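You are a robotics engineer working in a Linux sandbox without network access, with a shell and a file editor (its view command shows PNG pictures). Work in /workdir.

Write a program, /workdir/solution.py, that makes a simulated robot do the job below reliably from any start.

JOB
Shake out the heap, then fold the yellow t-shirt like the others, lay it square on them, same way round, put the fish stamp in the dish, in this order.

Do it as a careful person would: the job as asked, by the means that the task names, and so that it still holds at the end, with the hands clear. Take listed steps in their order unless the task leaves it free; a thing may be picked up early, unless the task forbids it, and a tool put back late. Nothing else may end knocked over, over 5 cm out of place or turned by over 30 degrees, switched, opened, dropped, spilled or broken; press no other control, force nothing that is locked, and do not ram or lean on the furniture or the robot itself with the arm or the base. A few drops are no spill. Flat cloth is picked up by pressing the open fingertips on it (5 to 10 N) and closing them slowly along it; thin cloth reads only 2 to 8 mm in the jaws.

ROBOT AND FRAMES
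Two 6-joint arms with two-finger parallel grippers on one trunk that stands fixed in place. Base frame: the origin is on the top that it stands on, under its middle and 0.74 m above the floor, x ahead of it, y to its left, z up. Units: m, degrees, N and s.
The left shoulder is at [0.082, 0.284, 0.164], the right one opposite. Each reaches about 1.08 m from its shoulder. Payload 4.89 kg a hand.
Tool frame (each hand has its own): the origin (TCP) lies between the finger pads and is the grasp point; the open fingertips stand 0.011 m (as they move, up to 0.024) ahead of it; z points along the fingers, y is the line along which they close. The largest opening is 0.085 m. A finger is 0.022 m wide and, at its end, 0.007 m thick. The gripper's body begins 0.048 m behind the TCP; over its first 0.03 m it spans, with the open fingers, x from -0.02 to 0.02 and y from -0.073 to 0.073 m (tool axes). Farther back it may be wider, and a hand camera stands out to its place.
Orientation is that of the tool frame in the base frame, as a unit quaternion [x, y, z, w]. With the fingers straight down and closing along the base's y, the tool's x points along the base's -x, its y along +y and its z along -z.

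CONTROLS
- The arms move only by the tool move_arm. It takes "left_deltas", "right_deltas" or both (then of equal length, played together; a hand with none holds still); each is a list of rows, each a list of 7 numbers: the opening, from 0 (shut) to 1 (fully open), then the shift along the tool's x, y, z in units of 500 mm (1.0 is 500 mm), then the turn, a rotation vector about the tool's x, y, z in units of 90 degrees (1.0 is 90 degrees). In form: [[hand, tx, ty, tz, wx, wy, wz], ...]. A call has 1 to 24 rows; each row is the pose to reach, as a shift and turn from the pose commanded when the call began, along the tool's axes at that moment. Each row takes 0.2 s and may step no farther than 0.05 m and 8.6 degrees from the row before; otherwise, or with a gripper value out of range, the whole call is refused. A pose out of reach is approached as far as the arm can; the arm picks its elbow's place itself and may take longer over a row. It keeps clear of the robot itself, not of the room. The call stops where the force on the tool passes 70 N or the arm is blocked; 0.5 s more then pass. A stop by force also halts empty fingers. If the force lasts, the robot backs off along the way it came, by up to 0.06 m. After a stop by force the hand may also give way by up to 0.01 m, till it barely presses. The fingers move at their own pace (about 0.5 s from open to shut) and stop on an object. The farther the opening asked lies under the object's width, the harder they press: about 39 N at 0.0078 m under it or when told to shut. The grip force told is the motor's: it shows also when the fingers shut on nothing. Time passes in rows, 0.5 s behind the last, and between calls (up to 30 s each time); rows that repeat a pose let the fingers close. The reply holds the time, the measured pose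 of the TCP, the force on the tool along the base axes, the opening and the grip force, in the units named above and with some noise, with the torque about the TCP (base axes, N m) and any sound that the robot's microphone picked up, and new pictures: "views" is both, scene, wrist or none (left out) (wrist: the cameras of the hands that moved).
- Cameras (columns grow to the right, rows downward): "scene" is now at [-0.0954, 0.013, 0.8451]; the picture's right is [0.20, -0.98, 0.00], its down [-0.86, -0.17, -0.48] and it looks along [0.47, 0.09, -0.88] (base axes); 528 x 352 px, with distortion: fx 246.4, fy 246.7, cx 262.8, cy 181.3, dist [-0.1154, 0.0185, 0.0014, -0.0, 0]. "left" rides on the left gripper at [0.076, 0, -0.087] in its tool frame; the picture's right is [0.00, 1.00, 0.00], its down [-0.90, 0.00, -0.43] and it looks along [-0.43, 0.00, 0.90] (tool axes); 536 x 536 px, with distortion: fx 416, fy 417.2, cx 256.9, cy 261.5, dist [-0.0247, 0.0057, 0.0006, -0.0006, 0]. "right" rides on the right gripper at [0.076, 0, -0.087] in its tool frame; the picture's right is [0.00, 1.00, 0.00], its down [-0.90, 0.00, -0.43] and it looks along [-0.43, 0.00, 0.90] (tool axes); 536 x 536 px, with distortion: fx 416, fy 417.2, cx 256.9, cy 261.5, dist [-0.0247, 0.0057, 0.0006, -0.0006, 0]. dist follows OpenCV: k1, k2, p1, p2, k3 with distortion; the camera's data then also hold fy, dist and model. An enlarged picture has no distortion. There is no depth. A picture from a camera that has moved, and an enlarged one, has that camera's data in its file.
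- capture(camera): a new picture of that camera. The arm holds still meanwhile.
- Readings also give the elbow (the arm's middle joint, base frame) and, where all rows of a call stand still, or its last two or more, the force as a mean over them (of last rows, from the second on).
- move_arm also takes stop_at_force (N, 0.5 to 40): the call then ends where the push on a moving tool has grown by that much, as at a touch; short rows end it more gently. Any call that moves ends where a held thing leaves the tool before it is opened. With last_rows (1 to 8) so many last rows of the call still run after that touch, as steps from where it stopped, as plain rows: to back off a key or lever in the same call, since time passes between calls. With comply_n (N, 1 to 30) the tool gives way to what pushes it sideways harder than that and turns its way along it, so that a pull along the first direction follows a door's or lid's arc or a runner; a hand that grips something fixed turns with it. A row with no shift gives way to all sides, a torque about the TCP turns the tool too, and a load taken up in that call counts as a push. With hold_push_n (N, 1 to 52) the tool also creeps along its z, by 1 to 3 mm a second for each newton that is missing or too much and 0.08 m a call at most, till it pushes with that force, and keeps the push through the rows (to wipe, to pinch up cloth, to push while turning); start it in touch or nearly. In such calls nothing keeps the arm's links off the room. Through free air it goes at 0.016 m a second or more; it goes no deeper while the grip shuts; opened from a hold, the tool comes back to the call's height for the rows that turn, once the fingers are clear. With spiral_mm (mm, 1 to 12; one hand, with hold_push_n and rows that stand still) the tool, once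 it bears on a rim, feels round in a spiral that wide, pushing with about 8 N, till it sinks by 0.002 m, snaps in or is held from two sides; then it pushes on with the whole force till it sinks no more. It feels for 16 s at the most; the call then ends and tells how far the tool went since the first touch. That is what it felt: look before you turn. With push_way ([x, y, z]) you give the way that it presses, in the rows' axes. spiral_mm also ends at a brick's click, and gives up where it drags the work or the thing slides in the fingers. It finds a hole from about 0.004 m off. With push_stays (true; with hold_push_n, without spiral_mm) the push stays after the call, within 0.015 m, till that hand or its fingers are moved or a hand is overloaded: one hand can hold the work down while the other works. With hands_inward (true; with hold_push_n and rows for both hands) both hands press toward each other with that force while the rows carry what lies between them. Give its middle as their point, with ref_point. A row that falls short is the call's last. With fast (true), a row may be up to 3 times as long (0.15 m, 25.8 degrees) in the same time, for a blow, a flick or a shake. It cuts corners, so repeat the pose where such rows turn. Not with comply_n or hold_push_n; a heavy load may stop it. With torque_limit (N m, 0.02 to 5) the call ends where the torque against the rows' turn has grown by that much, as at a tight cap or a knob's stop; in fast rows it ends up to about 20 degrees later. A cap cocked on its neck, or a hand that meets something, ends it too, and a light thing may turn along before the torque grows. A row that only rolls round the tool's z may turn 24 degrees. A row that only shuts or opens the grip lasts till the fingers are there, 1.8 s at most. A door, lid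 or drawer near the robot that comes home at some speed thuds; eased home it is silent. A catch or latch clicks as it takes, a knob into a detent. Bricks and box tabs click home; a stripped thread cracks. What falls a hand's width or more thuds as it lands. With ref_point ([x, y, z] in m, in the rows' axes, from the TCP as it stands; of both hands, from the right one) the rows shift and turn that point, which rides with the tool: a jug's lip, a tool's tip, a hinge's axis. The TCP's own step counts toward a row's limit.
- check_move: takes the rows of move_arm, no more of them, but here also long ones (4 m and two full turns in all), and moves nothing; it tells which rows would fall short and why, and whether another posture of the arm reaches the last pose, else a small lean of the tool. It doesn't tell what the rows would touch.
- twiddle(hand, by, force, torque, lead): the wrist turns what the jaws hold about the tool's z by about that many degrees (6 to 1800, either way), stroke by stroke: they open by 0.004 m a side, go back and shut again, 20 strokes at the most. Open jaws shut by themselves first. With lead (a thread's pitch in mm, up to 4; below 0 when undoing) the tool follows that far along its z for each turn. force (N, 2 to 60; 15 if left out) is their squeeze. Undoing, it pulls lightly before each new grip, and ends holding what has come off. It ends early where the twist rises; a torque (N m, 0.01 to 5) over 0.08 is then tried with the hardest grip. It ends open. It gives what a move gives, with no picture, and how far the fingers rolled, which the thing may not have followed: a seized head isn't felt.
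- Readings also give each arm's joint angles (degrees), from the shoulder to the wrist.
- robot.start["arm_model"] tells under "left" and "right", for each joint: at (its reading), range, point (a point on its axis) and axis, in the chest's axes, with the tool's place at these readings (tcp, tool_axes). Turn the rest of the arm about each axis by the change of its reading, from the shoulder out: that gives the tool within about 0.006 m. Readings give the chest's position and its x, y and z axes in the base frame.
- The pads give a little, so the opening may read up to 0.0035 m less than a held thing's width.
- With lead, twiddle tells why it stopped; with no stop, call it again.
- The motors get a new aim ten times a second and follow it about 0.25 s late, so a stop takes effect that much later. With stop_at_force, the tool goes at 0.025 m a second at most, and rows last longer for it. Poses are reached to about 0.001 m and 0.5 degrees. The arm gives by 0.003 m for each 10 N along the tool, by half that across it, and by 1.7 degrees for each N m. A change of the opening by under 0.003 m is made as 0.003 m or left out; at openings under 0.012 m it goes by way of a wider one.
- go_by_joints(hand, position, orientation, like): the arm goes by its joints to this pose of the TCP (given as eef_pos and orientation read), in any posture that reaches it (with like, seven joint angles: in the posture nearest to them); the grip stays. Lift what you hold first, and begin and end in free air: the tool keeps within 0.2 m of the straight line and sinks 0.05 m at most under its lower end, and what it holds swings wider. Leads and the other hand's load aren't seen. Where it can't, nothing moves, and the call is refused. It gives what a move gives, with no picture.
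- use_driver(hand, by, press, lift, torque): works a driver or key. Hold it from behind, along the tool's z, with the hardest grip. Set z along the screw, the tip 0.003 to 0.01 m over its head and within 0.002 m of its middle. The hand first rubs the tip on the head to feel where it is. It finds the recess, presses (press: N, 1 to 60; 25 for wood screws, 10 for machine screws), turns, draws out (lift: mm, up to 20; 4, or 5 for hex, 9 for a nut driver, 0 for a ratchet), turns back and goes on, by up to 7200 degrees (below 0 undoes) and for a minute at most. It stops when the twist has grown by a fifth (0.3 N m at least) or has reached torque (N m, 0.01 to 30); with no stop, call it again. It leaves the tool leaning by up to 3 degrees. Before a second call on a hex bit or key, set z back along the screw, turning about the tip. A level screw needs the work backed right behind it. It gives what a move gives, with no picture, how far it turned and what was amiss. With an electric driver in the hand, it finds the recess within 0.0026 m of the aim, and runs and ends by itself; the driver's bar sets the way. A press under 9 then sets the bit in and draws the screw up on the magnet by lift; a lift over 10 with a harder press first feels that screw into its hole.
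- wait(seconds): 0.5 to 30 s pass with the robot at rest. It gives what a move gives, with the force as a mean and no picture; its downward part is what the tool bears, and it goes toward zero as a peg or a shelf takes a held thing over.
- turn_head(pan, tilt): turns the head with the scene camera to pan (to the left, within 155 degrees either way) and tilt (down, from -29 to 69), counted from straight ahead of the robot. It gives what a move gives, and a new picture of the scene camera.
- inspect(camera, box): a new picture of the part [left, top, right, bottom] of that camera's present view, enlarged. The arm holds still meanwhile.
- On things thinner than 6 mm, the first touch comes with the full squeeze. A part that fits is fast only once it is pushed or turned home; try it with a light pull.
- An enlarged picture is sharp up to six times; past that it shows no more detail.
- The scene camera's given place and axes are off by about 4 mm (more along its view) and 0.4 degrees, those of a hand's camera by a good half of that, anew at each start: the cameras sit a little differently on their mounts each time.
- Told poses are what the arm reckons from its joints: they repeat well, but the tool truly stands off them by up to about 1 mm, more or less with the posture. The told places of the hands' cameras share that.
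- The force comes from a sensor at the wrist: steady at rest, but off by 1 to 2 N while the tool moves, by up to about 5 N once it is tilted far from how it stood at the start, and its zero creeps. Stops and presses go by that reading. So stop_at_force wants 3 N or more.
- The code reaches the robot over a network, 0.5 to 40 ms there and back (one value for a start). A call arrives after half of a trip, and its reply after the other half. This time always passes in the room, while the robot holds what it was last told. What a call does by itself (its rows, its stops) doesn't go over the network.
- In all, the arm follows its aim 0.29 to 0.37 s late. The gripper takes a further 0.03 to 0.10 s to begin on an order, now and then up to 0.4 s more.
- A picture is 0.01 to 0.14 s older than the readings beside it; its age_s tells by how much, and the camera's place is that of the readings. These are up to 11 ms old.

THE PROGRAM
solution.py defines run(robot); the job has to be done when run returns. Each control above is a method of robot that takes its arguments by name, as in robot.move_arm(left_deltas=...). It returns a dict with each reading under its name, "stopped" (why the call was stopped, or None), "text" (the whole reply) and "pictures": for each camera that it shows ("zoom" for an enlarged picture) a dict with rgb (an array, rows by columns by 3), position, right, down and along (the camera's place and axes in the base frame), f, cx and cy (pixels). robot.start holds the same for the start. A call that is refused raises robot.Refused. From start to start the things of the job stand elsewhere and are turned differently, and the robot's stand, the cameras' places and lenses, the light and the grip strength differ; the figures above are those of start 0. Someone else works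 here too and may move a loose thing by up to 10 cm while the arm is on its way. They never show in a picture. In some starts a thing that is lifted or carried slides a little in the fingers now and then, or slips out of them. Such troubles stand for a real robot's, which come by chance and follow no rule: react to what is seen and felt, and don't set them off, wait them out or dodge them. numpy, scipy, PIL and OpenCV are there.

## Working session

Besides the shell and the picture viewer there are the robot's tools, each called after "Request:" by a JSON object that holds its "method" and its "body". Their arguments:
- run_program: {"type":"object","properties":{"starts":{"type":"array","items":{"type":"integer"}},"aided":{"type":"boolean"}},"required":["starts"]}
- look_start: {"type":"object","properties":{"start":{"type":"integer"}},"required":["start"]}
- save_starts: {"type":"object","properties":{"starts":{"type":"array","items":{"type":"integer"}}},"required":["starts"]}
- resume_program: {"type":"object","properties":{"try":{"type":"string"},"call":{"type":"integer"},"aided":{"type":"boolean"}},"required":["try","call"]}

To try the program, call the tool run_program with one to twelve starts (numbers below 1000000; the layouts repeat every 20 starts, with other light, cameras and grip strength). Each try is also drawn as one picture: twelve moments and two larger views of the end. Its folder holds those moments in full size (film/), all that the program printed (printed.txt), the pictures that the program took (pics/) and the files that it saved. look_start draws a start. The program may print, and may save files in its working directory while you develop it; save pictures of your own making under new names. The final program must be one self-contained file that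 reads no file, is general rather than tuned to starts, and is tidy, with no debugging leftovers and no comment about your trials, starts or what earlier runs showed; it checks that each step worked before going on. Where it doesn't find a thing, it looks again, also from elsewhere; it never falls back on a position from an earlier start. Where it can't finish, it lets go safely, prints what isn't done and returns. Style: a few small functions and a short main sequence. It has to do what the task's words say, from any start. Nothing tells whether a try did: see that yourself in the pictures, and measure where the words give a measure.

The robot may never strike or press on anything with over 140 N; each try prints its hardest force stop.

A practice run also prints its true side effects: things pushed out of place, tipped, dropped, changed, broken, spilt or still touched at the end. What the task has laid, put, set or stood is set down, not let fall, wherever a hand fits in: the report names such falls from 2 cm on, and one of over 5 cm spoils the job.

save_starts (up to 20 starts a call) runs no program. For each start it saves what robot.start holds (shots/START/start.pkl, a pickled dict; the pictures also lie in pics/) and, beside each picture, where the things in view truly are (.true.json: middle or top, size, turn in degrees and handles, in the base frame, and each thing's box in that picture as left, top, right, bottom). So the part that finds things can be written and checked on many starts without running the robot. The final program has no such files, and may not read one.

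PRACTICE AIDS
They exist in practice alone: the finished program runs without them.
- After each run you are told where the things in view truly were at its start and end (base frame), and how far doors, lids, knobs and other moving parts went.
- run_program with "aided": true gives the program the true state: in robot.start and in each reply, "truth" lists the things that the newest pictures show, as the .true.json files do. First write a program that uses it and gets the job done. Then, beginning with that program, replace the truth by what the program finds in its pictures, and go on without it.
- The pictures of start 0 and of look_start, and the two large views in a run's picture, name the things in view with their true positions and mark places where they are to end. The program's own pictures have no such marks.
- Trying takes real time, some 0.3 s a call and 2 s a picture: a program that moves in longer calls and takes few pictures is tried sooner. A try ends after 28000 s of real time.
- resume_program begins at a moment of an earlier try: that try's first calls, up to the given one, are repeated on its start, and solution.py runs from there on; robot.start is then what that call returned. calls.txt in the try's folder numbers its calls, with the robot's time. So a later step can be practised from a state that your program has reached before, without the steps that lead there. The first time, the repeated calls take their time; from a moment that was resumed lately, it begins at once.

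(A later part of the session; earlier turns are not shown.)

View /workdir/pics/m0.png

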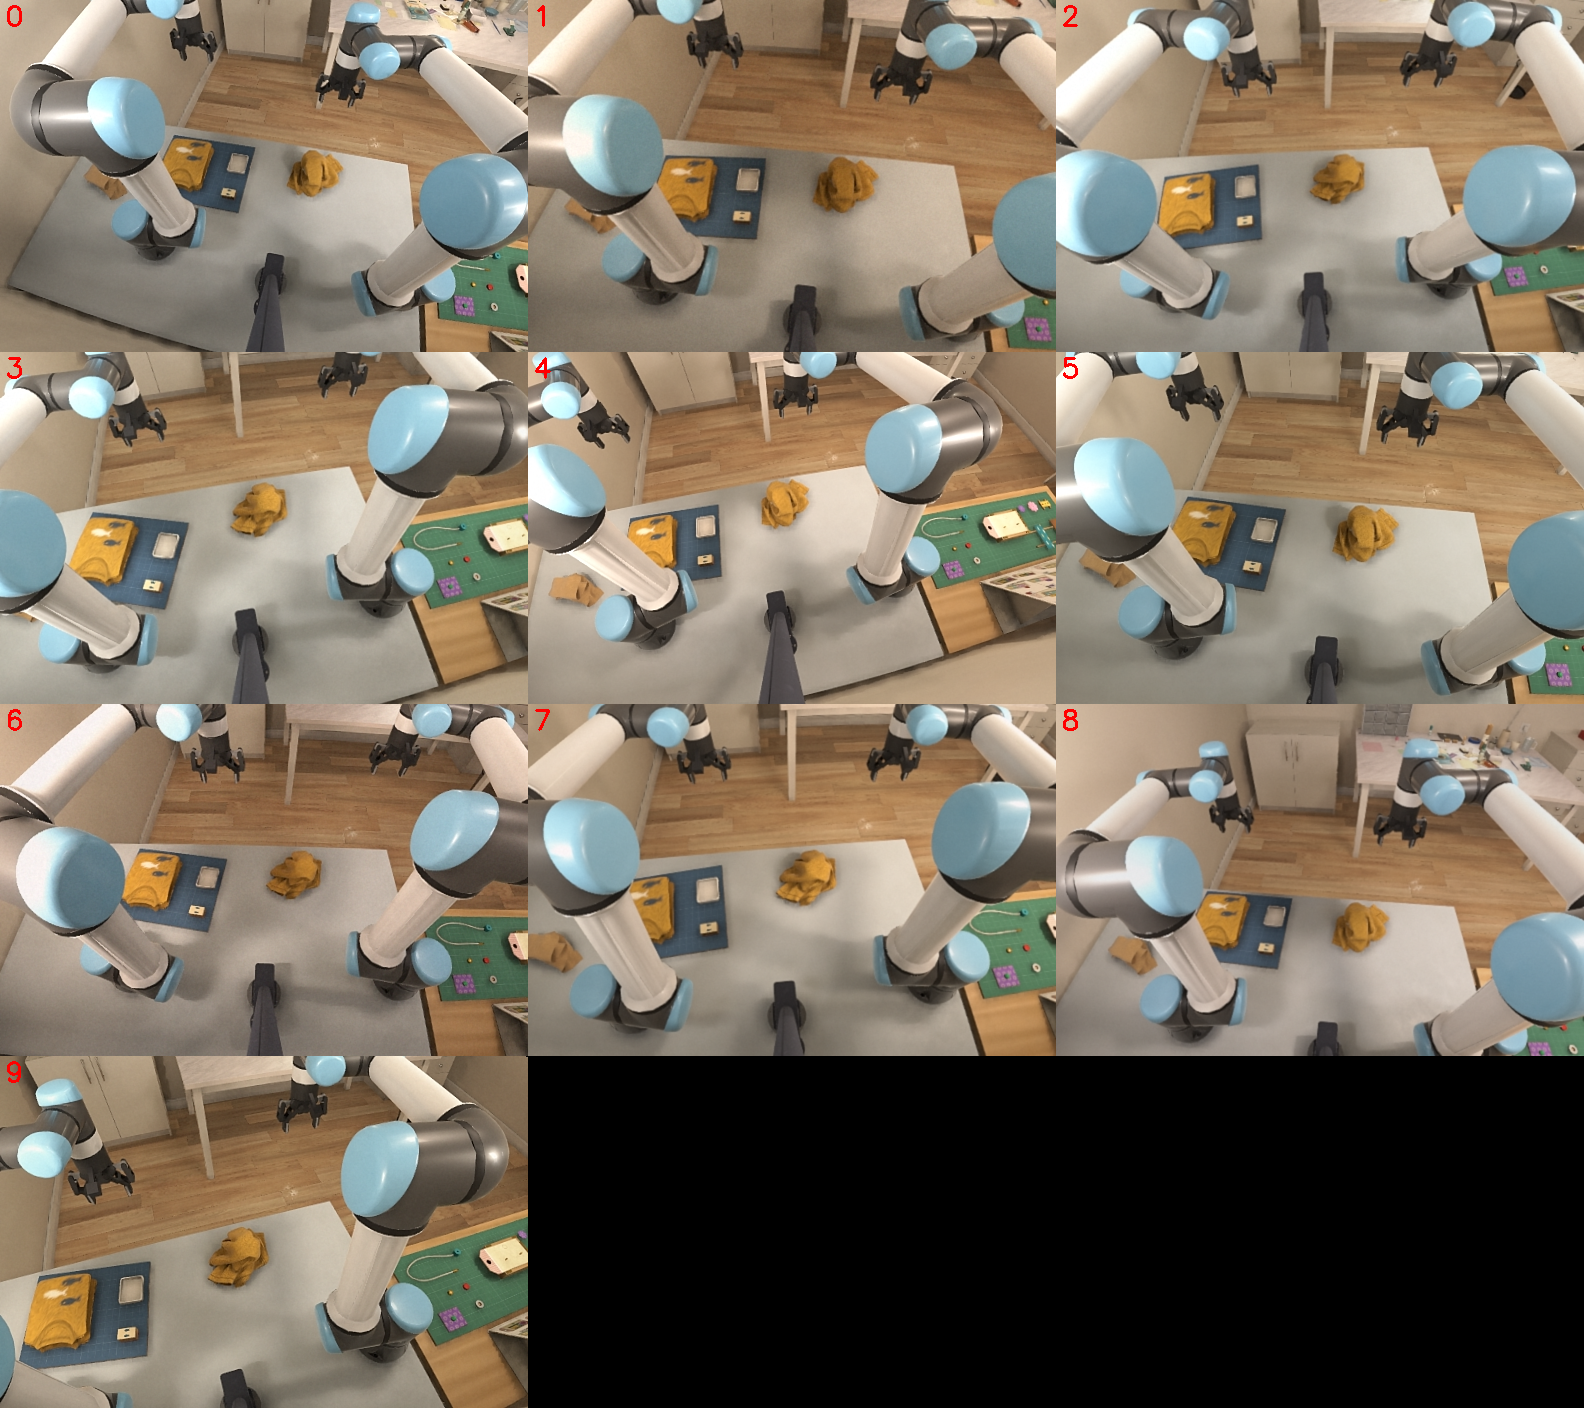

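View /workdir/pics/m1.png

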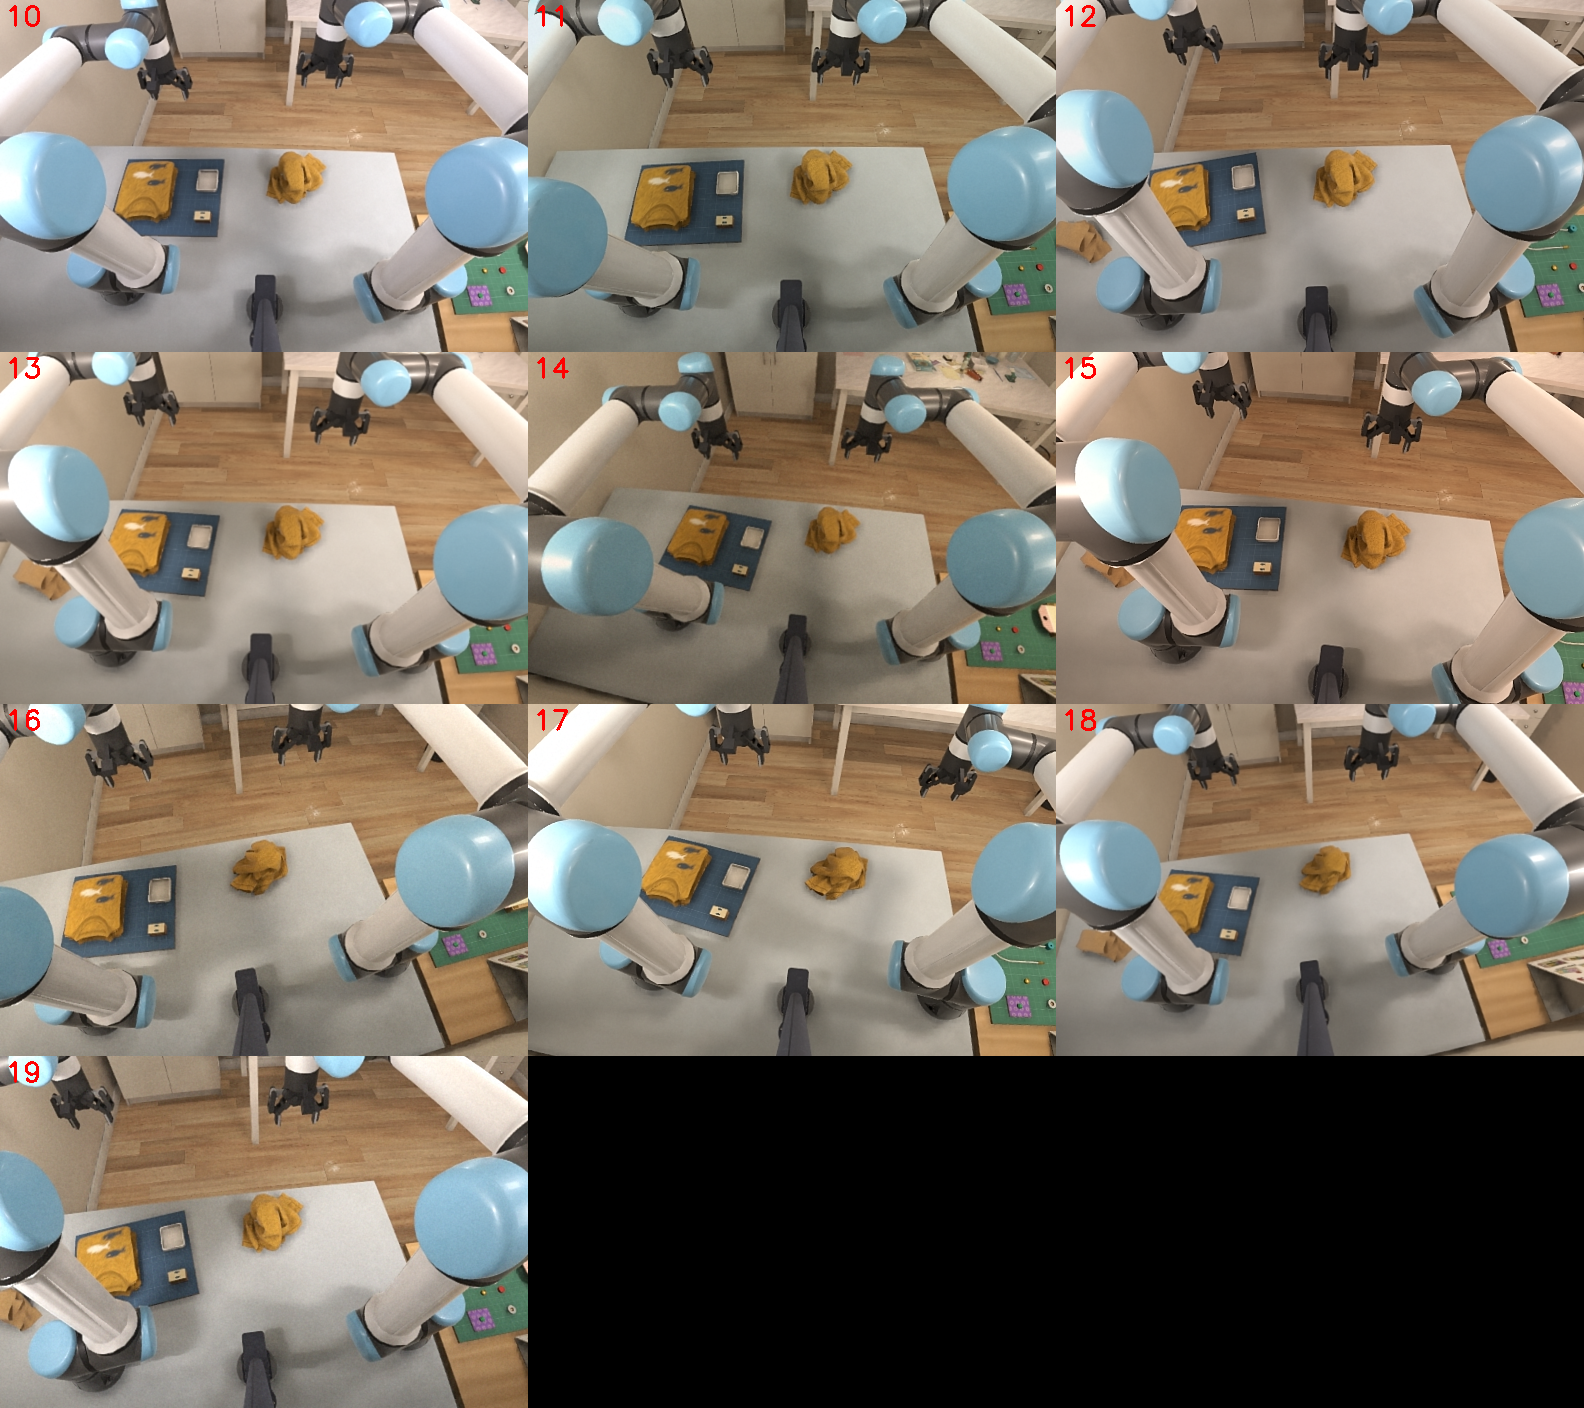

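```bash
cd /workdir; python3 -c "
import json,pickle
for i in range(20):
    d=pickle.load(open(f'shots/{i}/start.pkl','rb'))
    print(i,d['left_eef_pos'],d['right_eef_pos'],d['head pan, tilt'],d['pictures']['scene']['position'],d['pictures']['scene']['f'],d['pictures']['left']['f'],d['chest position'])
    for t in json.load(open(f'shots/{i}/pics/000_scene.true.json'))['things']:
        print('   ',{k:v for k,v in t.items() if k not in('box','corners','tilt','own_corners')})
"
```

```text
0 [0.5925, 0.368, 0.356] [0.5505, -0.1076, 0.2882] [11.3, 61.2] [-0.0954  0.013   0.8451] 246.4 416.0 [0.0, 0.0, 0.1641]
    {'name': 'yellow t-shirt', 'centre': [0.433, -0.096, 0.032], 'top_z': 0.111, 'lies_open': 0.21, 'neck': [0.517, -0.118, 0.005]}
    {'name': 'fish stamp', 'centre': [0.276, 0.21, 0.023], 'size': [0.05, 0.03, 0.027], 'yaw': 90.0, 'foot_top_z': [0.009, 0.036]}
    {'name': 'dish', 'top': [0.416, 0.21, 0.013], 'size': [0.062, 0.077], 'yaw': 90.0}
    {'name': 'folded yellow t-shirt', 'centre': [0.371, 0.415, 0.04], 'size': [0.189, 0.229, 0.021], 'yaw': 91.0, 'foot_top_z': [0.03, 0.051]}
    {'name': 'folded yellow t-shirt', 'centre': [0.361, 0.411, 0.019], 'size': [0.189, 0.229, 0.021], 'yaw': 89.0, 'foot_top_z': [0.007, 0.031]}
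    {'name': 'dish', 'centre': [0.416, 0.21, 0.017], 'size': [0.07, 0.085, 0.016], 'yaw': 90.0, 'foot_top_z': [0.009, 0.025]}
    {'name': 'shirt board', 'centre': [0.366, 0.345, 0.005], 'size': [0.37, 0.3, 0.009], 'yaw': 90.0, 'foot_top_z': [0.0, 0.009]}
1 [0.5849, 0.3002, 0.3402] [0.5293, -0.1872, 0.3149] [6.6, 57.8] [-0.0907  0.008   0.8491] 298.3 416.0 [0.0001, -0.0, 0.164]
    {'name': 'yellow t-shirt', 'centre': [0.433, -0.096, 0.032], 'top_z': 0.111, 'lies_open': 0.21, 'neck': [0.517, -0.118, 0.005]}
    {'name': 'fish stamp', 'centre': [0.272, 0.213, 0.023], 'size': [0.05, 0.03, 0.027], 'yaw': 94.0, 'foot_top_z': [0.009, 0.036]}
    {'name': 'dish', 'top': [0.412, 0.222, 0.013], 'size': [0.062, 0.077], 'yaw': 94.0}
    {'name': 'dish', 'centre': [0.412, 0.222, 0.017], 'size': [0.07, 0.085, 0.016], 'yaw': 94.0, 'foot_top_z': [0.009, 0.025]}
    {'name': 'folded yellow t-shirt', 'centre': [0.353, 0.423, 0.04], 'size': [0.189, 0.229, 0.021], 'yaw': 95.0, 'foot_top_z': [0.03, 0.051]}
    {'name': 'shirt board', 'centre': [0.353, 0.354, 0.005], 'size': [0.37, 0.3, 0.009], 'yaw': 94.0, 'foot_top_z': [0.0, 0.009]}
    {'name': 'folded yellow t-shirt', 'centre': [0.341, 0.416, 0.019], 'size': [0.189, 0.229, 0.021], 'yaw': 93.0, 'foot_top_z': [0.007, 0.031]}
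2 [0.539, 0.1542, 0.3299] [0.5251, -0.3348, 0.3619] [-2.9, 58.4] [-0.091  -0.0035  0.8484] 265.9 416.0 [0.0001, 0.0001, 0.164]
    {'name': 'yellow t-shirt', 'centre': [0.427, -0.114, 0.032], 'top_z': 0.111, 'lies_open': 0.2, 'neck': [0.343, -0.092, 0.005]}
    {'name': 'fish stamp', 'centre': [0.265, 0.221, 0.023], 'size': [0.05, 0.03, 0.027], 'yaw': 96.0, 'foot_top_z': [0.009, 0.036]}
    {'name': 'dish', 'top': [0.404, 0.235, 0.013], 'size': [0.062, 0.077], 'yaw': 96.0}
    {'name': 'dish', 'centre': [0.404, 0.235, 0.017], 'size': [0.07, 0.085, 0.016], 'yaw': 96.0, 'foot_top_z': [0.009, 0.025]}
    {'name': 'shirt board', 'centre': [0.341, 0.364, 0.005], 'size': [0.37, 0.3, 0.009], 'yaw': 96.0, 'foot_top_z': [0.0, 0.009]}
3 [0.5659, 0.2053, 0.2687] [0.6298, -0.3995, 0.2959] [-11.2, 62.2] [-0.0966 -0.0126  0.844 ] 279.9 416.0 [0.0001, -0.0002, 0.1639]
    {'name': 'yellow t-shirt', 'centre': [0.427, -0.114, 0.032], 'top_z': 0.111, 'lies_open': 0.2, 'neck': [0.343, -0.092, 0.005]}
    {'name': 'fish stamp', 'centre': [0.211, 0.265, 0.023], 'size': [0.05, 0.03, 0.027], 'yaw': 72.0, 'foot_top_z': [0.009, 0.036]}
    {'name': 'dish', 'top': [0.344, 0.221, 0.013], 'size': [0.062, 0.077], 'yaw': 72.0}
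    {'name': 'dish', 'centre': [0.344, 0.221, 0.017], 'size': [0.07, 0.085, 0.016], 'yaw': 72.0, 'foot_top_z': [0.009, 0.025]}
    {'name': 'folded yellow t-shirt', 'centre': [0.365, 0.43, 0.04], 'size': [0.189, 0.229, 0.021], 'yaw': 73.0, 'foot_top_z': [0.03, 0.051]}
    {'name': 'shirt board', 'centre': [0.339, 0.365, 0.005], 'size': [0.37, 0.3, 0.009], 'yaw': 72.0, 'foot_top_z': [0.0, 0.009]}
    {'name': 'folded yellow t-shirt', 'centre': [0.356, 0.428, 0.019], 'size': [0.189, 0.229, 0.021], 'yaw': 70.0, 'foot_top_z': [0.007, 0.031]}
4 [0.63, 0.4463, 0.2833] [0.6174, -0.1809, 0.2824] [-11.8, 64.0] [-0.0988 -0.0128  0.842 ] 245.6 416.0 [-0.0, 0.0, 0.1641]
    {'name': 'yellow t-shirt', 'centre': [0.433, -0.096, 0.032], 'top_z': 0.111, 'lies_open': 0.21, 'neck': [0.517, -0.118, 0.005]}
    {'name': 'fish stamp', 'centre': [0.25, 0.221, 0.023], 'size': [0.05, 0.03, 0.027], 'yaw': 88.0, 'foot_top_z': [0.009, 0.036]}
    {'name': 'dish', 'top': [0.39, 0.215, 0.013], 'size': [0.062, 0.077], 'yaw': 88.0}
    {'name': 'folded yellow t-shirt', 'centre': [0.353, 0.422, 0.04], 'size': [0.189, 0.229, 0.021], 'yaw': 89.0, 'foot_top_z': [0.03, 0.051]}
    {'name': 'folded yellow t-shirt', 'centre': [0.343, 0.42, 0.019], 'size': [0.189, 0.229, 0.021], 'yaw': 86.0, 'foot_top_z': [0.007, 0.031]}
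    {'name': 'shirt board', 'centre': [0.345, 0.352, 0.005], 'size': [0.37, 0.3, 0.009], 'yaw': 88.0, 'foot_top_z': [0.0, 0.009]}
    {'name': 'dish', 'centre': [0.39, 0.215, 0.017], 'size': [0.07, 0.085, 0.016], 'yaw': 88.0, 'foot_top_z': [0.009, 0.025]}
5 [0.5842, 0.4032, 0.3228] [0.539, -0.1545, 0.32] [5.5, 58.4] [-0.0912  0.0066  0.8483] 299.5 416.0 [0.0001, 0.0, 0.1639]
    {'name': 'yellow t-shirt', 'centre': [0.433, -0.096, 0.032], 'top_z': 0.111, 'lies_open': 0.21, 'neck': [0.517, -0.118, 0.005]}
    {'name': 'fish stamp', 'centre': [0.272, 0.241, 0.023], 'size': [0.05, 0.03, 0.027], 'yaw': 86.0, 'foot_top_z': [0.009, 0.036]}
    {'name': 'dish', 'top': [0.412, 0.231, 0.013], 'size': [0.062, 0.077], 'yaw': 86.0}
    {'name': 'folded yellow t-shirt', 'centre': [0.381, 0.438, 0.04], 'size': [0.189, 0.229, 0.021], 'yaw': 87.0, 'foot_top_z': [0.03, 0.051]}
    {'name': 'folded yellow t-shirt', 'centre': [0.371, 0.438, 0.019], 'size': [0.189, 0.229, 0.021], 'yaw': 85.0, 'foot_top_z': [0.007, 0.031]}
    {'name': 'shirt board', 'centre': [0.371, 0.369, 0.005], 'size': [0.37, 0.3, 0.009], 'yaw': 86.0, 'foot_top_z': [0.0, 0.009]}
    {'name': 'dish', 'centre': [0.412, 0.231, 0.017], 'size': [0.07, 0.085, 0.016], 'yaw': 86.0, 'foot_top_z': [0.009, 0.025]}
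6 [0.5423, 0.1434, 0.3475] [0.6308, -0.3801, 0.3297] [1.5, 60.6] [-0.0935  0.0017  0.8458] 262.5 416.0 [-0.0, -0.0002, 0.1639]
    {'name': 'yellow t-shirt', 'centre': [0.427, -0.114, 0.032], 'top_z': 0.111, 'lies_open': 0.2, 'neck': [0.343, -0.092, 0.005]}
    {'name': 'fish stamp', 'centre': [0.261, 0.236, 0.023], 'size': [0.05, 0.03, 0.027], 'yaw': 83.0, 'foot_top_z': [0.009, 0.036]}
    {'name': 'dish', 'top': [0.4, 0.219, 0.013], 'size': [0.062, 0.077], 'yaw': 83.0}
    {'name': 'dish', 'centre': [0.4, 0.219, 0.017], 'size': [0.07, 0.085, 0.016], 'yaw': 83.0, 'foot_top_z': [0.009, 0.025]}
    {'name': 'shirt board', 'centre': [0.367, 0.359, 0.005], 'size': [0.37, 0.3, 0.009], 'yaw': 83.0, 'foot_top_z': [0.0, 0.009]}
    {'name': 'folded yellow t-shirt', 'centre': [0.381, 0.427, 0.04], 'size': [0.189, 0.229, 0.021], 'yaw': 84.0, 'foot_top_z': [0.03, 0.051]}
7 [0.6403, 0.1749, 0.2736] [0.5914, -0.3592, 0.2775] [-5.2, 59.0] [-0.0919 -0.0062  0.8477] 296.9 416.0 [-0.0002, 0.0001, 0.1639]
    {'name': 'yellow t-shirt', 'centre': [0.427, -0.114, 0.032], 'top_z': 0.111, 'lies_open': 0.2, 'neck': [0.343, -0.092, 0.005]}
    {'name': 'fish stamp', 'centre': [0.266, 0.211, 0.023], 'size': [0.05, 0.03, 0.027], 'yaw': 95.0, 'foot_top_z': [0.009, 0.036]}
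    {'name': 'dish', 'top': [0.405, 0.223, 0.013], 'size': [0.062, 0.077], 'yaw': 95.0}
    {'name': 'dish', 'centre': [0.405, 0.223, 0.017], 'size': [0.07, 0.085, 0.016], 'yaw': 95.0, 'foot_top_z': [0.009, 0.025]}
    {'name': 'shirt board', 'centre': [0.344, 0.354, 0.005], 'size': [0.37, 0.3, 0.009], 'yaw': 95.0, 'foot_top_z': [0.0, 0.009]}
8 [0.6218, 0.3712, 0.2891] [0.5357, -0.167, 0.3423] [5.0, 50.1] [-0.0826  0.0068  0.859 ] 259.9 416.0 [0.0001, -0.0, 0.1639]
    {'name': 'yellow t-shirt', 'centre': [0.433, -0.096, 0.032], 'top_z': 0.111, 'lies_open': 0.21, 'neck': [0.517, -0.118, 0.005]}
    {'name': 'fish stamp', 'centre': [0.308, 0.229, 0.023], 'size': [0.05, 0.03, 0.027], 'yaw': 89.0, 'foot_top_z': [0.009, 0.036]}
    {'name': 'dish', 'top': [0.448, 0.227, 0.013], 'size': [0.062, 0.077], 'yaw': 89.0}
    {'name': 'folded yellow t-shirt', 'centre': [0.406, 0.432, 0.04], 'size': [0.189, 0.229, 0.021], 'yaw': 90.0, 'foot_top_z': [0.03, 0.051]}
    {'name': 'folded yellow t-shirt', 'centre': [0.396, 0.429, 0.019], 'size': [0.189, 0.229, 0.021], 'yaw': 88.0, 'foot_top_z': [0.007, 0.031]}
    {'name': 'dish', 'centre': [0.448, 0.227, 0.017], 'size': [0.07, 0.085, 0.016], 'yaw': 89.0, 'foot_top_z': [0.009, 0.025]}
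    {'name': 'shirt board', 'centre': [0.4, 0.363, 0.005], 'size': [0.37, 0.3, 0.009], 'yaw': 89.0, 'foot_top_z': [0.0, 0.009]}
9 [0.529, 0.1879, 0.2899] [0.6285, -0.3678, 0.3087] [-17.3, 54.6] [-0.0901 -0.0218  0.8532] 310.7 416.0 [0.0001, 0.0001, 0.164]
    {'name': 'yellow t-shirt', 'centre': [0.427, -0.114, 0.032], 'top_z': 0.111, 'lies_open': 0.2, 'neck': [0.343, -0.092, 0.005]}
    {'name': 'fish stamp', 'centre': [0.265, 0.252, 0.023], 'size': [0.05, 0.03, 0.027], 'yaw': 82.0, 'foot_top_z': [0.009, 0.036]}
    {'name': 'dish', 'top': [0.404, 0.232, 0.013], 'size': [0.062, 0.077], 'yaw': 82.0}
    {'name': 'dish', 'centre': [0.404, 0.232, 0.017], 'size': [0.07, 0.085, 0.016], 'yaw': 82.0, 'foot_top_z': [0.009, 0.025]}
    {'name': 'shirt board', 'centre': [0.373, 0.373, 0.005], 'size': [0.37, 0.3, 0.009], 'yaw': 82.0, 'foot_top_z': [0.0, 0.009]}
    {'name': 'folded yellow t-shirt', 'centre': [0.388, 0.441, 0.04], 'size': [0.189, 0.229, 0.021], 'yaw': 83.0, 'foot_top_z': [0.03, 0.051]}
    {'name': 'folded yellow t-shirt', 'centre': [0.378, 0.445, 0.019], 'size': [0.189, 0.229, 0.021], 'yaw': 81.0, 'foot_top_z': [0.007, 0.031]}
10 [0.5383, 0.2965, 0.2851] [0.543, -0.1418, 0.3356] [1.7, 58.6] [-0.0911  0.0021  0.8482] 276.3 416.0 [0.0002, 0.0, 0.164]
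    {'name': 'yellow t-shirt', 'centre': [0.433, -0.096, 0.032], 'top_z': 0.111, 'lies_open': 0.21, 'neck': [0.517, -0.118, 0.005]}
    {'name': 'fish stamp', 'centre': [0.267, 0.206, 0.023], 'size': [0.05, 0.03, 0.027], 'yaw': 91.0, 'foot_top_z': [0.009, 0.036]}
    {'name': 'dish', 'top': [0.407, 0.209, 0.013], 'size': [0.062, 0.077], 'yaw': 91.0}
    {'name': 'dish', 'centre': [0.407, 0.209, 0.017], 'size': [0.07, 0.085, 0.016], 'yaw': 91.0, 'foot_top_z': [0.009, 0.025]}
    {'name': 'folded yellow t-shirt', 'centre': [0.358, 0.413, 0.04], 'size': [0.189, 0.229, 0.021], 'yaw': 93.0, 'foot_top_z': [0.03, 0.051]}
    {'name': 'shirt board', 'centre': [0.354, 0.343, 0.005], 'size': [0.37, 0.3, 0.009], 'yaw': 91.0, 'foot_top_z': [0.0, 0.009]}
    {'name': 'folded yellow t-shirt', 'centre': [0.347, 0.408, 0.019], 'size': [0.189, 0.229, 0.021], 'yaw': 90.0, 'foot_top_z': [0.007, 0.031]}
11 [0.4969, 0.2593, 0.3627] [0.5458, -0.1292, 0.3223] [0.2, 59.0] [-9.160e-02  3.000e-04  8.477e-01] 292.9 416.0 [-0.0002, -0.0001, 0.1639]
    {'name': 'yellow t-shirt', 'centre': [0.433, -0.096, 0.032], 'top_z': 0.111, 'lies_open': 0.21, 'neck': [0.517, -0.118, 0.005]}
    {'name': 'fish stamp', 'centre': [0.265, 0.202, 0.023], 'size': [0.05, 0.03, 0.027], 'yaw': 93.0, 'foot_top_z': [0.009, 0.036]}
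    {'name': 'dish', 'top': [0.405, 0.209, 0.013], 'size': [0.062, 0.077], 'yaw': 93.0}
    {'name': 'dish', 'centre': [0.405, 0.209, 0.017], 'size': [0.07, 0.085, 0.016], 'yaw': 93.0, 'foot_top_z': [0.009, 0.025]}
    {'name': 'folded yellow t-shirt', 'centre': [0.35, 0.411, 0.04], 'size': [0.189, 0.229, 0.021], 'yaw': 94.0, 'foot_top_z': [0.03, 0.051]}
    {'name': 'shirt board', 'centre': [0.348, 0.342, 0.005], 'size': [0.37, 0.3, 0.009], 'yaw': 93.0, 'foot_top_z': [0.0, 0.009]}
    {'name': 'folded yellow t-shirt', 'centre': [0.338, 0.405, 0.019], 'size': [0.189, 0.229, 0.021], 'yaw': 92.0, 'foot_top_z': [0.007, 0.031]}
12 [0.6328, 0.3057, 0.3308] [0.5534, -0.0927, 0.3244] [-1.7, 58.0] [-0.0905 -0.0021  0.8489] 306.6 416.0 [0.0001, 0.0002, 0.164]
    {'name': 'yellow t-shirt', 'centre': [0.433, -0.096, 0.032], 'top_z': 0.111, 'lies_open': 0.21, 'neck': [0.517, -0.118, 0.005]}
    {'name': 'fish stamp', 'centre': [0.305, 0.204, 0.023], 'size': [0.05, 0.03, 0.027], 'yaw': 100.0, 'foot_top_z': [0.009, 0.036]}
    {'name': 'dish', 'top': [0.443, 0.227, 0.013], 'size': [0.062, 0.077], 'yaw': 100.0}
    {'name': 'dish', 'centre': [0.443, 0.227, 0.017], 'size': [0.07, 0.085, 0.016], 'yaw': 100.0, 'foot_top_z': [0.009, 0.025]}
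    {'name': 'folded yellow t-shirt', 'centre': [0.364, 0.421, 0.04], 'size': [0.189, 0.229, 0.021], 'yaw': 101.0, 'foot_top_z': [0.03, 0.051]}
    {'name': 'shirt board', 'centre': [0.371, 0.352, 0.005], 'size': [0.37, 0.3, 0.009], 'yaw': 100.0, 'foot_top_z': [0.0, 0.009]}
    {'name': 'folded yellow t-shirt', 'centre': [0.354, 0.409, 0.019], 'size': [0.189, 0.229, 0.021], 'yaw': 98.0, 'foot_top_z': [0.007, 0.031]}
13 [0.6107, 0.3185, 0.3215] [0.5287, -0.1881, 0.3317] [1.1, 58.2] [-0.0907  0.0013  0.8487] 289.5 416.0 [-0.0, -0.0, 0.1639]
    {'name': 'yellow t-shirt', 'centre': [0.433, -0.096, 0.032], 'top_z': 0.111, 'lies_open': 0.21, 'neck': [0.517, -0.118, 0.005]}
    {'name': 'fish stamp', 'centre': [0.265, 0.221, 0.023], 'size': [0.05, 0.03, 0.027], 'yaw': 87.0, 'foot_top_z': [0.009, 0.036]}
    {'name': 'dish', 'top': [0.404, 0.213, 0.013], 'size': [0.062, 0.077], 'yaw': 87.0}
    {'name': 'folded yellow t-shirt', 'centre': [0.372, 0.42, 0.04], 'size': [0.189, 0.229, 0.021], 'yaw': 88.0, 'foot_top_z': [0.03, 0.051]}
    {'name': 'dish', 'centre': [0.404, 0.213, 0.017], 'size': [0.07, 0.085, 0.016], 'yaw': 87.0, 'foot_top_z': [0.009, 0.025]}
    {'name': 'folded yellow t-shirt', 'centre': [0.362, 0.419, 0.019], 'size': [0.189, 0.229, 0.021], 'yaw': 85.0, 'foot_top_z': [0.007, 0.031]}
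    {'name': 'shirt board', 'centre': [0.363, 0.35, 0.005], 'size': [0.37, 0.3, 0.009], 'yaw': 87.0, 'foot_top_z': [0.0, 0.009]}
14 [0.4802, 0.2905, 0.3116] [0.54, -0.1526, 0.3024] [6.4, 58.8] [-0.0918  0.0076  0.8478] 250.2 416.0 [0.0002, -0.0001, 0.1639]
    {'name': 'yellow t-shirt', 'centre': [0.433, -0.096, 0.032], 'top_z': 0.111, 'lies_open': 0.21, 'neck': [0.517, -0.118, 0.005]}
    {'name': 'fish stamp', 'centre': [0.221, 0.22, 0.023], 'size': [0.05, 0.03, 0.027], 'yaw': 83.0, 'foot_top_z': [0.009, 0.036]}
    {'name': 'dish', 'top': [0.36, 0.204, 0.013], 'size': [0.062, 0.077], 'yaw': 83.0}
    {'name': 'folded yellow t-shirt', 'centre': [0.339, 0.412, 0.04], 'size': [0.189, 0.229, 0.021], 'yaw': 85.0, 'foot_top_z': [0.03, 0.051]}
    {'name': 'dish', 'centre': [0.36, 0.204, 0.017], 'size': [0.07, 0.085, 0.016], 'yaw': 83.0, 'foot_top_z': [0.009, 0.025]}
    {'name': 'shirt board', 'centre': [0.326, 0.343, 0.005], 'size': [0.37, 0.3, 0.009], 'yaw': 83.0, 'foot_top_z': [0.0, 0.009]}
    {'name': 'folded yellow t-shirt', 'centre': [0.329, 0.414, 0.019], 'size': [0.189, 0.229, 0.021], 'yaw': 82.0, 'foot_top_z': [0.007, 0.031]}
15 [0.5863, 0.3525, 0.3269] [0.554, -0.0873, 0.2883] [7.8, 58.0] [-0.0911  0.0094  0.8489] 309.6 416.0 [-0.0, -0.0, 0.1639]
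    {'name': 'yellow t-shirt', 'centre': [0.433, -0.096, 0.032], 'top_z': 0.111, 'lies_open': 0.21, 'neck': [0.517, -0.118, 0.005]}
    {'name': 'fish stamp', 'centre': [0.284, 0.228, 0.023], 'size': [0.05, 0.03, 0.027], 'yaw': 96.0, 'foot_top_z': [0.009, 0.036]}
    {'name': 'dish', 'top': [0.423, 0.242, 0.013], 'size': [0.062, 0.077], 'yaw': 96.0}
    {'name': 'dish', 'centre': [0.423, 0.242, 0.017], 'size': [0.07, 0.085, 0.016], 'yaw': 96.0, 'foot_top_z': [0.009, 0.025]}
    {'name': 'folded yellow t-shirt', 'centre': [0.357, 0.441, 0.04], 'size': [0.189, 0.229, 0.021], 'yaw': 97.0, 'foot_top_z': [0.03, 0.051]}
    {'name': 'shirt board', 'centre': [0.36, 0.371, 0.005], 'size': [0.37, 0.3, 0.009], 'yaw': 96.0, 'foot_top_z': [0.0, 0.009]}
    {'name': 'folded yellow t-shirt', 'centre': [0.346, 0.431, 0.019], 'size': [0.189, 0.229, 0.021], 'yaw': 95.0, 'foot_top_z': [0.007, 0.031]}
16 [0.5221, 0.2037, 0.372] [0.5112, -0.2319, 0.368] [-10.5, 60.8] [-0.0948 -0.0121  0.8456] 289.6 416.0 [0.0, -0.0001, 0.1639]
    {'name': 'yellow t-shirt', 'centre': [0.427, -0.114, 0.032], 'top_z': 0.111, 'lies_open': 0.2, 'neck': [0.343, -0.092, 0.005]}
    {'name': 'fish stamp', 'centre': [0.26, 0.244, 0.023], 'size': [0.05, 0.03, 0.027], 'yaw': 86.0, 'foot_top_z': [0.009, 0.036]}
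    {'name': 'dish', 'top': [0.4, 0.234, 0.013], 'size': [0.062, 0.077], 'yaw': 86.0}
    {'name': 'dish', 'centre': [0.4, 0.234, 0.017], 'size': [0.07, 0.085, 0.016], 'yaw': 86.0, 'foot_top_z': [0.009, 0.025]}
    {'name': 'shirt board', 'centre': [0.36, 0.372, 0.005], 'size': [0.37, 0.3, 0.009], 'yaw': 86.0, 'foot_top_z': [0.0, 0.009]}
    {'name': 'folded yellow t-shirt', 'centre': [0.37, 0.442, 0.04], 'size': [0.189, 0.229, 0.021], 'yaw': 87.0, 'foot_top_z': [0.03, 0.051]}
17 [0.5274, 0.1904, 0.3638] [0.5627, -0.365, 0.2716] [5.3, 61.2] [-0.0944  0.0061  0.8451] 290.0 416.0 [0.0001, -0.0002, 0.1639]
    {'name': 'yellow t-shirt', 'centre': [0.427, -0.114, 0.032], 'top_z': 0.111, 'lies_open': 0.2, 'neck': [0.343, -0.092, 0.005]}
    {'name': 'fish stamp', 'centre': [0.237, 0.259, 0.023], 'size': [0.05, 0.03, 0.027], 'yaw': 79.0, 'foot_top_z': [0.009, 0.036]}
    {'name': 'dish', 'top': [0.375, 0.232, 0.013], 'size': [0.062, 0.077], 'yaw': 79.0}
    {'name': 'dish', 'centre': [0.375, 0.232, 0.017], 'size': [0.07, 0.085, 0.016], 'yaw': 79.0, 'foot_top_z': [0.009, 0.025]}
    {'name': 'folded yellow t-shirt', 'centre': [0.37, 0.442, 0.04], 'size': [0.189, 0.229, 0.021], 'yaw': 80.0, 'foot_top_z': [0.03, 0.051]}
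    {'name': 'shirt board', 'centre': [0.351, 0.374, 0.005], 'size': [0.37, 0.3, 0.009], 'yaw': 79.0, 'foot_top_z': [0.0, 0.009]}
18 [0.6138, 0.2161, 0.3083] [0.5091, -0.2362, 0.3625] [-7.5, 60.9] [-0.0944 -0.0087  0.8454] 256.1 416.0 [0.0001, -0.0, 0.164]
    {'name': 'yellow t-shirt', 'centre': [0.427, -0.114, 0.032], 'top_z': 0.111, 'lies_open': 0.2, 'neck': [0.343, -0.092, 0.005]}
    {'name': 'fish stamp', 'centre': [0.211, 0.255, 0.023], 'size': [0.05, 0.03, 0.027], 'yaw': 76.0, 'foot_top_z': [0.009, 0.036]}
    {'name': 'dish', 'top': [0.347, 0.221, 0.013], 'size': [0.062, 0.077], 'yaw': 76.0}
    {'name': 'dish', 'centre': [0.347, 0.221, 0.017], 'size': [0.07, 0.085, 0.016], 'yaw': 76.0, 'foot_top_z': [0.009, 0.025]}
    {'name': 'folded yellow t-shirt', 'centre': [0.353, 0.43, 0.04], 'size': [0.189, 0.229, 0.021], 'yaw': 77.0, 'foot_top_z': [0.03, 0.051]}
    {'name': 'shirt board', 'centre': [0.331, 0.364, 0.005], 'size': [0.37, 0.3, 0.009], 'yaw': 76.0, 'foot_top_z': [0.0, 0.009]}
    {'name': 'folded yellow t-shirt', 'centre': [0.344, 0.431, 0.019], 'size': [0.189, 0.229, 0.021], 'yaw': 74.0, 'foot_top_z': [0.007, 0.031]}
19 [0.6173, 0.3657, 0.3213] [0.5338, -0.1714, 0.3249] [-7.6, 60.0] [-0.0933 -0.0088  0.8465] 305.2 416.0 [0.0, -0.0, 0.164]
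    {'name': 'yellow t-shirt', 'centre': [0.433, -0.096, 0.032], 'top_z': 0.111, 'lies_open': 0.21, 'neck': [0.517, -0.118, 0.005]}
    {'name': 'fish stamp', 'centre': [0.276, 0.198, 0.023], 'size': [0.05, 0.03, 0.027], 'yaw': 98.0, 'foot_top_z': [0.009, 0.036]}
    {'name': 'dish', 'top': [0.414, 0.218, 0.013], 'size': [0.062, 0.077], 'yaw': 98.0}
    {'name': 'dish', 'centre': [0.414, 0.218, 0.017], 'size': [0.07, 0.085, 0.016], 'yaw': 98.0, 'foot_top_z': [0.009, 0.025]}
    {'name': 'folded yellow t-shirt', 'centre': [0.341, 0.414, 0.04], 'size': [0.189, 0.229, 0.021], 'yaw': 99.0, 'foot_top_z': [0.03, 0.051]}
    {'name': 'folded yellow t-shirt', 'centre': [0.33, 0.402, 0.019], 'size': [0.189, 0.229, 0.021], 'yaw': 97.0, 'foot_top_z': [0.007, 0.031]}
    {'name': 'shirt board', 'centre': [0.346, 0.344, 0.005], 'size': [0.37, 0.3, 0.009], 'yaw': 98.0, 'foot_top_z': [0.0, 0.009]}
```

```bash
mkdir -p /workdir/dev; cd /workdir; cat > dev/lib.py <<'EOF'
import numpy as np, cv2, pickle, json
from scipy.spatial.transform import Rotation as Rot, Slerp

HANDS = ("left", "right")
DOWN = Rot.from_quat([0, 1, 0, 0])

def down(yaw=0.0, lean=0.0, lean_to=0.0):
    """Fingers down, turned by yaw; the fingertips lean by `lean` toward heading `lean_to`."""
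    a = np.radians(lean_to)
    axis = np.array([np.sin(a), -np.cos(a), 0.0])
    return Rot.from_rotvec(np.radians(lean) * axis) * Rot.from_euler("z", yaw, degrees=True) * DOWN

class Bot:
    def __init__(self, robot):
        self.r = robot
        self.last = robot.start
        self.pos = {h: np.array(self.last[h + "_eef_pos"], float) for h in HANDS}
        self.rot = {h: Rot.from_quat(self.last[h + "_orientation"]) for h in HANDS}
        self.grip = {h: (0.0 if self.last[h + "_grasp_force"] > 5 else min(1.0, self.last[h + "_finger_gap"] / 0.085)) for h in HANDS}
    def sync(self, hands=HANDS):
        for h in hands:
            self.pos[h] = np.array(self.last[h + "_eef_pos"], float)
            self.rot[h] = Rot.from_quat(self.last[h + "_orientation"])
    def rows(self, h, path):
        inv = self.rot[h].inv()
        return [[float(np.clip(g,0,1)), *map(float, inv.apply(p - self.pos[h]) / 0.5), *map(float, (inv * r).as_rotvec(degrees=True) / 90)] for p, r, g in path]
    def play(self, paths, **kw):
        n = len(next(iter(paths.values())))
        for i in range(0, n, 24):
            part = {h: p[i:i + 24] for h, p in paths.items()}
            self.last = self.r.move_arm(**{h + "_deltas": self.rows(h, p) for h, p in part.items()}, **kw)
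            for h, p in part.items():
                self.pos[h], self.rot[h], self.grip[h] = np.array(p[-1][0], float), p[-1][1], p[-1][2]
            if self.last["stopped"] or "hold_push_n" in kw:
                self.sync(paths)
                if self.last["stopped"]:
                    print("stopped:", self.last["stopped"])
                    break
            for h in part:
                e = np.linalg.norm(self.pos[h] - self.last[h + "_eef_pos"])
                if e > 0.008:
                    print("short", h, e, self.pos[h], self.last[h + "_eef_pos"]); self.sync([h])
        return self.last
    def line(self, ways, step=0.045, turn=8.0):
        """ways: list of {hand: (pos, rot, grip)}"""
        hands = {h for w in ways for h in w if h in HANDS}
        cur = {h: (self.pos[h], self.rot[h], self.grip[h]) for h in hands}
        paths = {h: [] for h in hands}
        for w in ways:
            goal = {h: tuple(c if v is None else v for c, v in zip(cur[h], w.get(h, (None,) * 3))) for h in hands}
            st = w.get("step", step)
            n = max([w.get("n", 1)] + [int(np.ceil(max(np.linalg.norm(np.array(goal[h][0]) - cur[h][0]) / st, np.degrees((cur[h][1].inv() * goal[h][1]).magnitude()) / turn))) for h in hands])
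            for h in hands:
                (p0, r0, g0), (p1, r1, g1) = cur[h], goal[h]
                p1 = np.array(p1, float)
                rv = (r0.inv() * r1).as_rotvec()
                paths[h] += [(p0 + (p1 - p0) * k / n, r0 * Rot.from_rotvec(rv * k / n), g0 + (g1 - g0) * k / n) for k in range(1, n + 1)]
                cur[h] = (p1, r1, g1)
        return paths
    def go(self, *ways, step=0.045, turn=8.0, **kw):
        return self.play(self.line(ways, step, turn), **kw)
    def move(self, h, pos=None, rot=None, grip=None, n=1, **kw):
        return self.go({h: (pos, rot, grip), "n": n}, **kw)
    def snap(self, cam):
        self.last = self.r.capture(camera=cam)
        return self.last["pictures"][cam]
    def zoom(self, cam, box):
        self.last = self.r.inspect(camera=cam, box=[int(b) for b in box])
        return self.last["pictures"]["zoom"]
    def say(self, tag=""):
        l = self.last
        print(tag, "t", l["clock"], *[f"| {h[0]} {l[h+'_eef_pos']} F{l[h+'_force']} gap {l[h+'_finger_gap']} {l[h+'_grasp_force']}" for h in HANDS])
    def truth(self):
        for t in self.last.get("truth", {}).get("things", []) if isinstance(self.last.get("truth"), dict) else self.last.get("truth", []):
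            if t["name"] == "yellow t-shirt":
                return t
EOF
cat > dev/e1.py <<'EOF'
def run(robot):
    b = Bot(robot)
    print(robot.start.get("truth"))
    b.go({"left": ([0.48, 0.33, 0.30], None, None), "right": ([0.52, -0.10, 0.25], None, None)}, views="both")
    print(b.last["text"])
    b.go({"left": ([0.42, 0.41, 0.20], None, None), "right": ([0.45, -0.15, 0.55], None, None)}, views="both")
    b.go({"left": ([0.38, 0.21, 0.15], None, None), "right": ([0.35, -0.15, 0.60], down(0,25,180), None)}, views="both")
    print(b.last["text"])
    b.go({"left": ([0.5, 0.55, 0.4], None, None), "right": ([0.45, -0.6, 0.4], down(0), None)}, views="both")
    print(b.last["text"])
    b.last = robot.turn_head(pan=-15, tilt=62)
    print(b.last["text"])
    z = b.zoom("scene", [160, 90, 380, 260]); print({k: (v if k != "rgb" else v.shape) for k, v in z.items()})
    print(b.last["text"])
    b.last = robot.turn_head(pan=60, tilt=35)
    b.last = robot.turn_head(pan=-60, tilt=35)
    b.last = robot.turn_head(pan=0, tilt=15)
EOF
cat dev/lib.py dev/e1.py > solution.py
```

```text
(no output)
```

Request:
{"method": "run_program", "body": {"starts": [0], "aided": true}}

```text
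start 0: the program ran to its end; ended at 16 s after 9 calls; force stops 0; side effects: none; picture: runs/002_start0/film.png
truly, at the start (base frame, m): yellow t-shirt middle [0.433, -0.096, 0.032], its own corners (two of the hem, then the upper outer ends) [[0.354, -0.1, 0.001], [0.426, -0.091, 0.001], [0.482, -0.194, 0.001], [0.378, -0.019, 0.001]], the middle of its top edge [0.517, -0.118, 0.005], 21% lying open; fish stamp middle [0.276, 0.21, 0.023], turned 90.0 degrees; dish top [0.416, 0.21, 0.013], turned 90.0 degrees; folded yellow t-shirt middle [0.371, 0.415, 0.04], turned 91.0 degrees; folded yellow t-shirt middle [0.361, 0.411, 0.019], turned 89.0 degrees; dish middle [0.416, 0.21, 0.017], turned 90.0 degrees; shirt board middle [0.366, 0.345, 0.005], turned 90.0 degrees
truly, at the end (base frame, m): yellow t-shirt middle [0.433, -0.096, 0.032], its own corners (two of the hem, then the upper outer ends) [[0.354, -0.1, 0.001], [0.426, -0.091, 0.001], [0.482, -0.194, 0.001], [0.378, -0.019, 0.001]], the middle of its top edge [0.517, -0.118, 0.005], 21% lying open; fish stamp middle [0.276, 0.21, 0.023], turned 90.0 degrees; dish top [0.416, 0.21, 0.013], turned 90.0 degrees; folded yellow t-shirt middle [0.371, 0.415, 0.04], turned 91.0 degrees; folded yellow t-shirt middle [0.361, 0.411, 0.019], turned 89.0 degrees

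left_elbow: [-0.025, 0.4319, 0.5798]
right_eef_pos: [0.3501, -0.1498, 0.5996]
right_orientation: [0.0, 0.977, 0.0, -0.215]
right_force: [0.2, 0.8, 0.4]
right_ft_torque: [-0.06, 0.05, 0.05]
right_finger_gap: 0.0851
right_grasp_force: 0.1
right_joint angles: [18.2, 12.4, 0.0, 31.9, 20.6, 82.5, 16.6]
right_elbow: [0.1441, -0.3851, 0.5788]
left joints allow a turn about the tool's z of: [180.0, -160.0]
right joints allow a turn about the tool's z of: [150.0, -190.0]
chest position: [0.0, 0.0, 0.1641]
chest axes: [[1.0, 0.0, 0.0], [0.0, 1.0, 0.0], [0.0, 0.0, 1.0]]
head pan, tilt: [11.3, 61.2]
clock: 8.4
left_eef_pos: [0.4999, 0.5504, 0.3996]
left_orientation: [0.0, 1.0, -0.001, 0.0]
left_force: [-0.2, -0.7, -0.4]
left_ft_torque: [0.11, -0.03, -0.01]
left_finger_gap: 0.0851
left_grasp_force: 0.0
left_joint angles: [-33.5, -6.6, 0.0, 88.5, 81.8, 89.9, -33.6]
left_elbow: [0.0231, 0.387, 0.5859]
right_eef_pos: [0.4497, -0.5992, 0.4011]
right_orientation: [0.001, 1.0, 0.0, -0.003]
right_force: [0.1, 0.3, -0.3]
right_ft_torque: [-0.04, 0.01, 0.01]
right_finger_gap: 0.0851
right_grasp_force: 0.0
right_joint angles: [-42.8, -10.6, 0.0, 91.6, 80.7, 90.1, -42.7]
right_elbow: [0.007, -0.362, 0.5821]
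left joints allow a turn about the tool's z of: [140.0, -200.0]
right joints allow a turn about the tool's z of: [210.0, -130.0]
chest position: [0.0, 0.0, 0.1641]
chest axes: [[1.0, 0.0, 0.0], [0.0, 1.0, 0.0], [0.0, 0.0, 1.0]]
head pan, tilt: [11.3, 61.2]
clock: 9.8
left_eef_pos: [0.5, 0.5503, 0.3995]
left_orientation: [0.0, 1.0, 0.0, 0.0]
left_force: [-0.1, -0.9, -0.3]
left_ft_torque: [0.14, -0.02, -0.01]
left_finger_gap: 0.0851
left_grasp_force: 0.0
left_joint angles: [-33.5, -6.6, 0.0, 88.5, 81.9, 90.0, -33.5]
left_elbow: [0.0231, 0.387, 0.5859]
right_eef_pos: [0.4497, -0.5995, 0.4001]
right_orientation: [0.001, 1.0, -0.002, -0.002]
right_force: [0.1, 0.3, -0.1]
right_ft_torque: [-0.04, 0.02, 0.01]
right_finger_gap: 0.0851
right_grasp_force: 0.0
right_joint angles: [-42.8, -10.8, 0.0, 91.8, 81.1, 90.2, -42.7]
right_elbow: [0.0062, -0.361, 0.582]
chest position: [0.0, 0.0, 0.1641]
chest axes: [[1.0, 0.0, 0.0], [0.0, 1.0, 0.0], [0.0, 0.0, 1.0]]
head pan, tilt: [-15.0, 61.9]
{'position': array([-0.0973, -0.0169,  0.8442]), 'right': array([-0.2597, -0.9657,  0.    ]), 'down': array([-0.8522,  0.2292, -0.4704]), 'along': array([ 0.4543, -0.1222, -0.8825]), 'f': 492.8, 'cx': 248.1, 'cy': 190.9, 'age_s': 0.041, 'rgb': (354, 528, 3)}
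2.00 times; it has an f, cx and cy of its own
```

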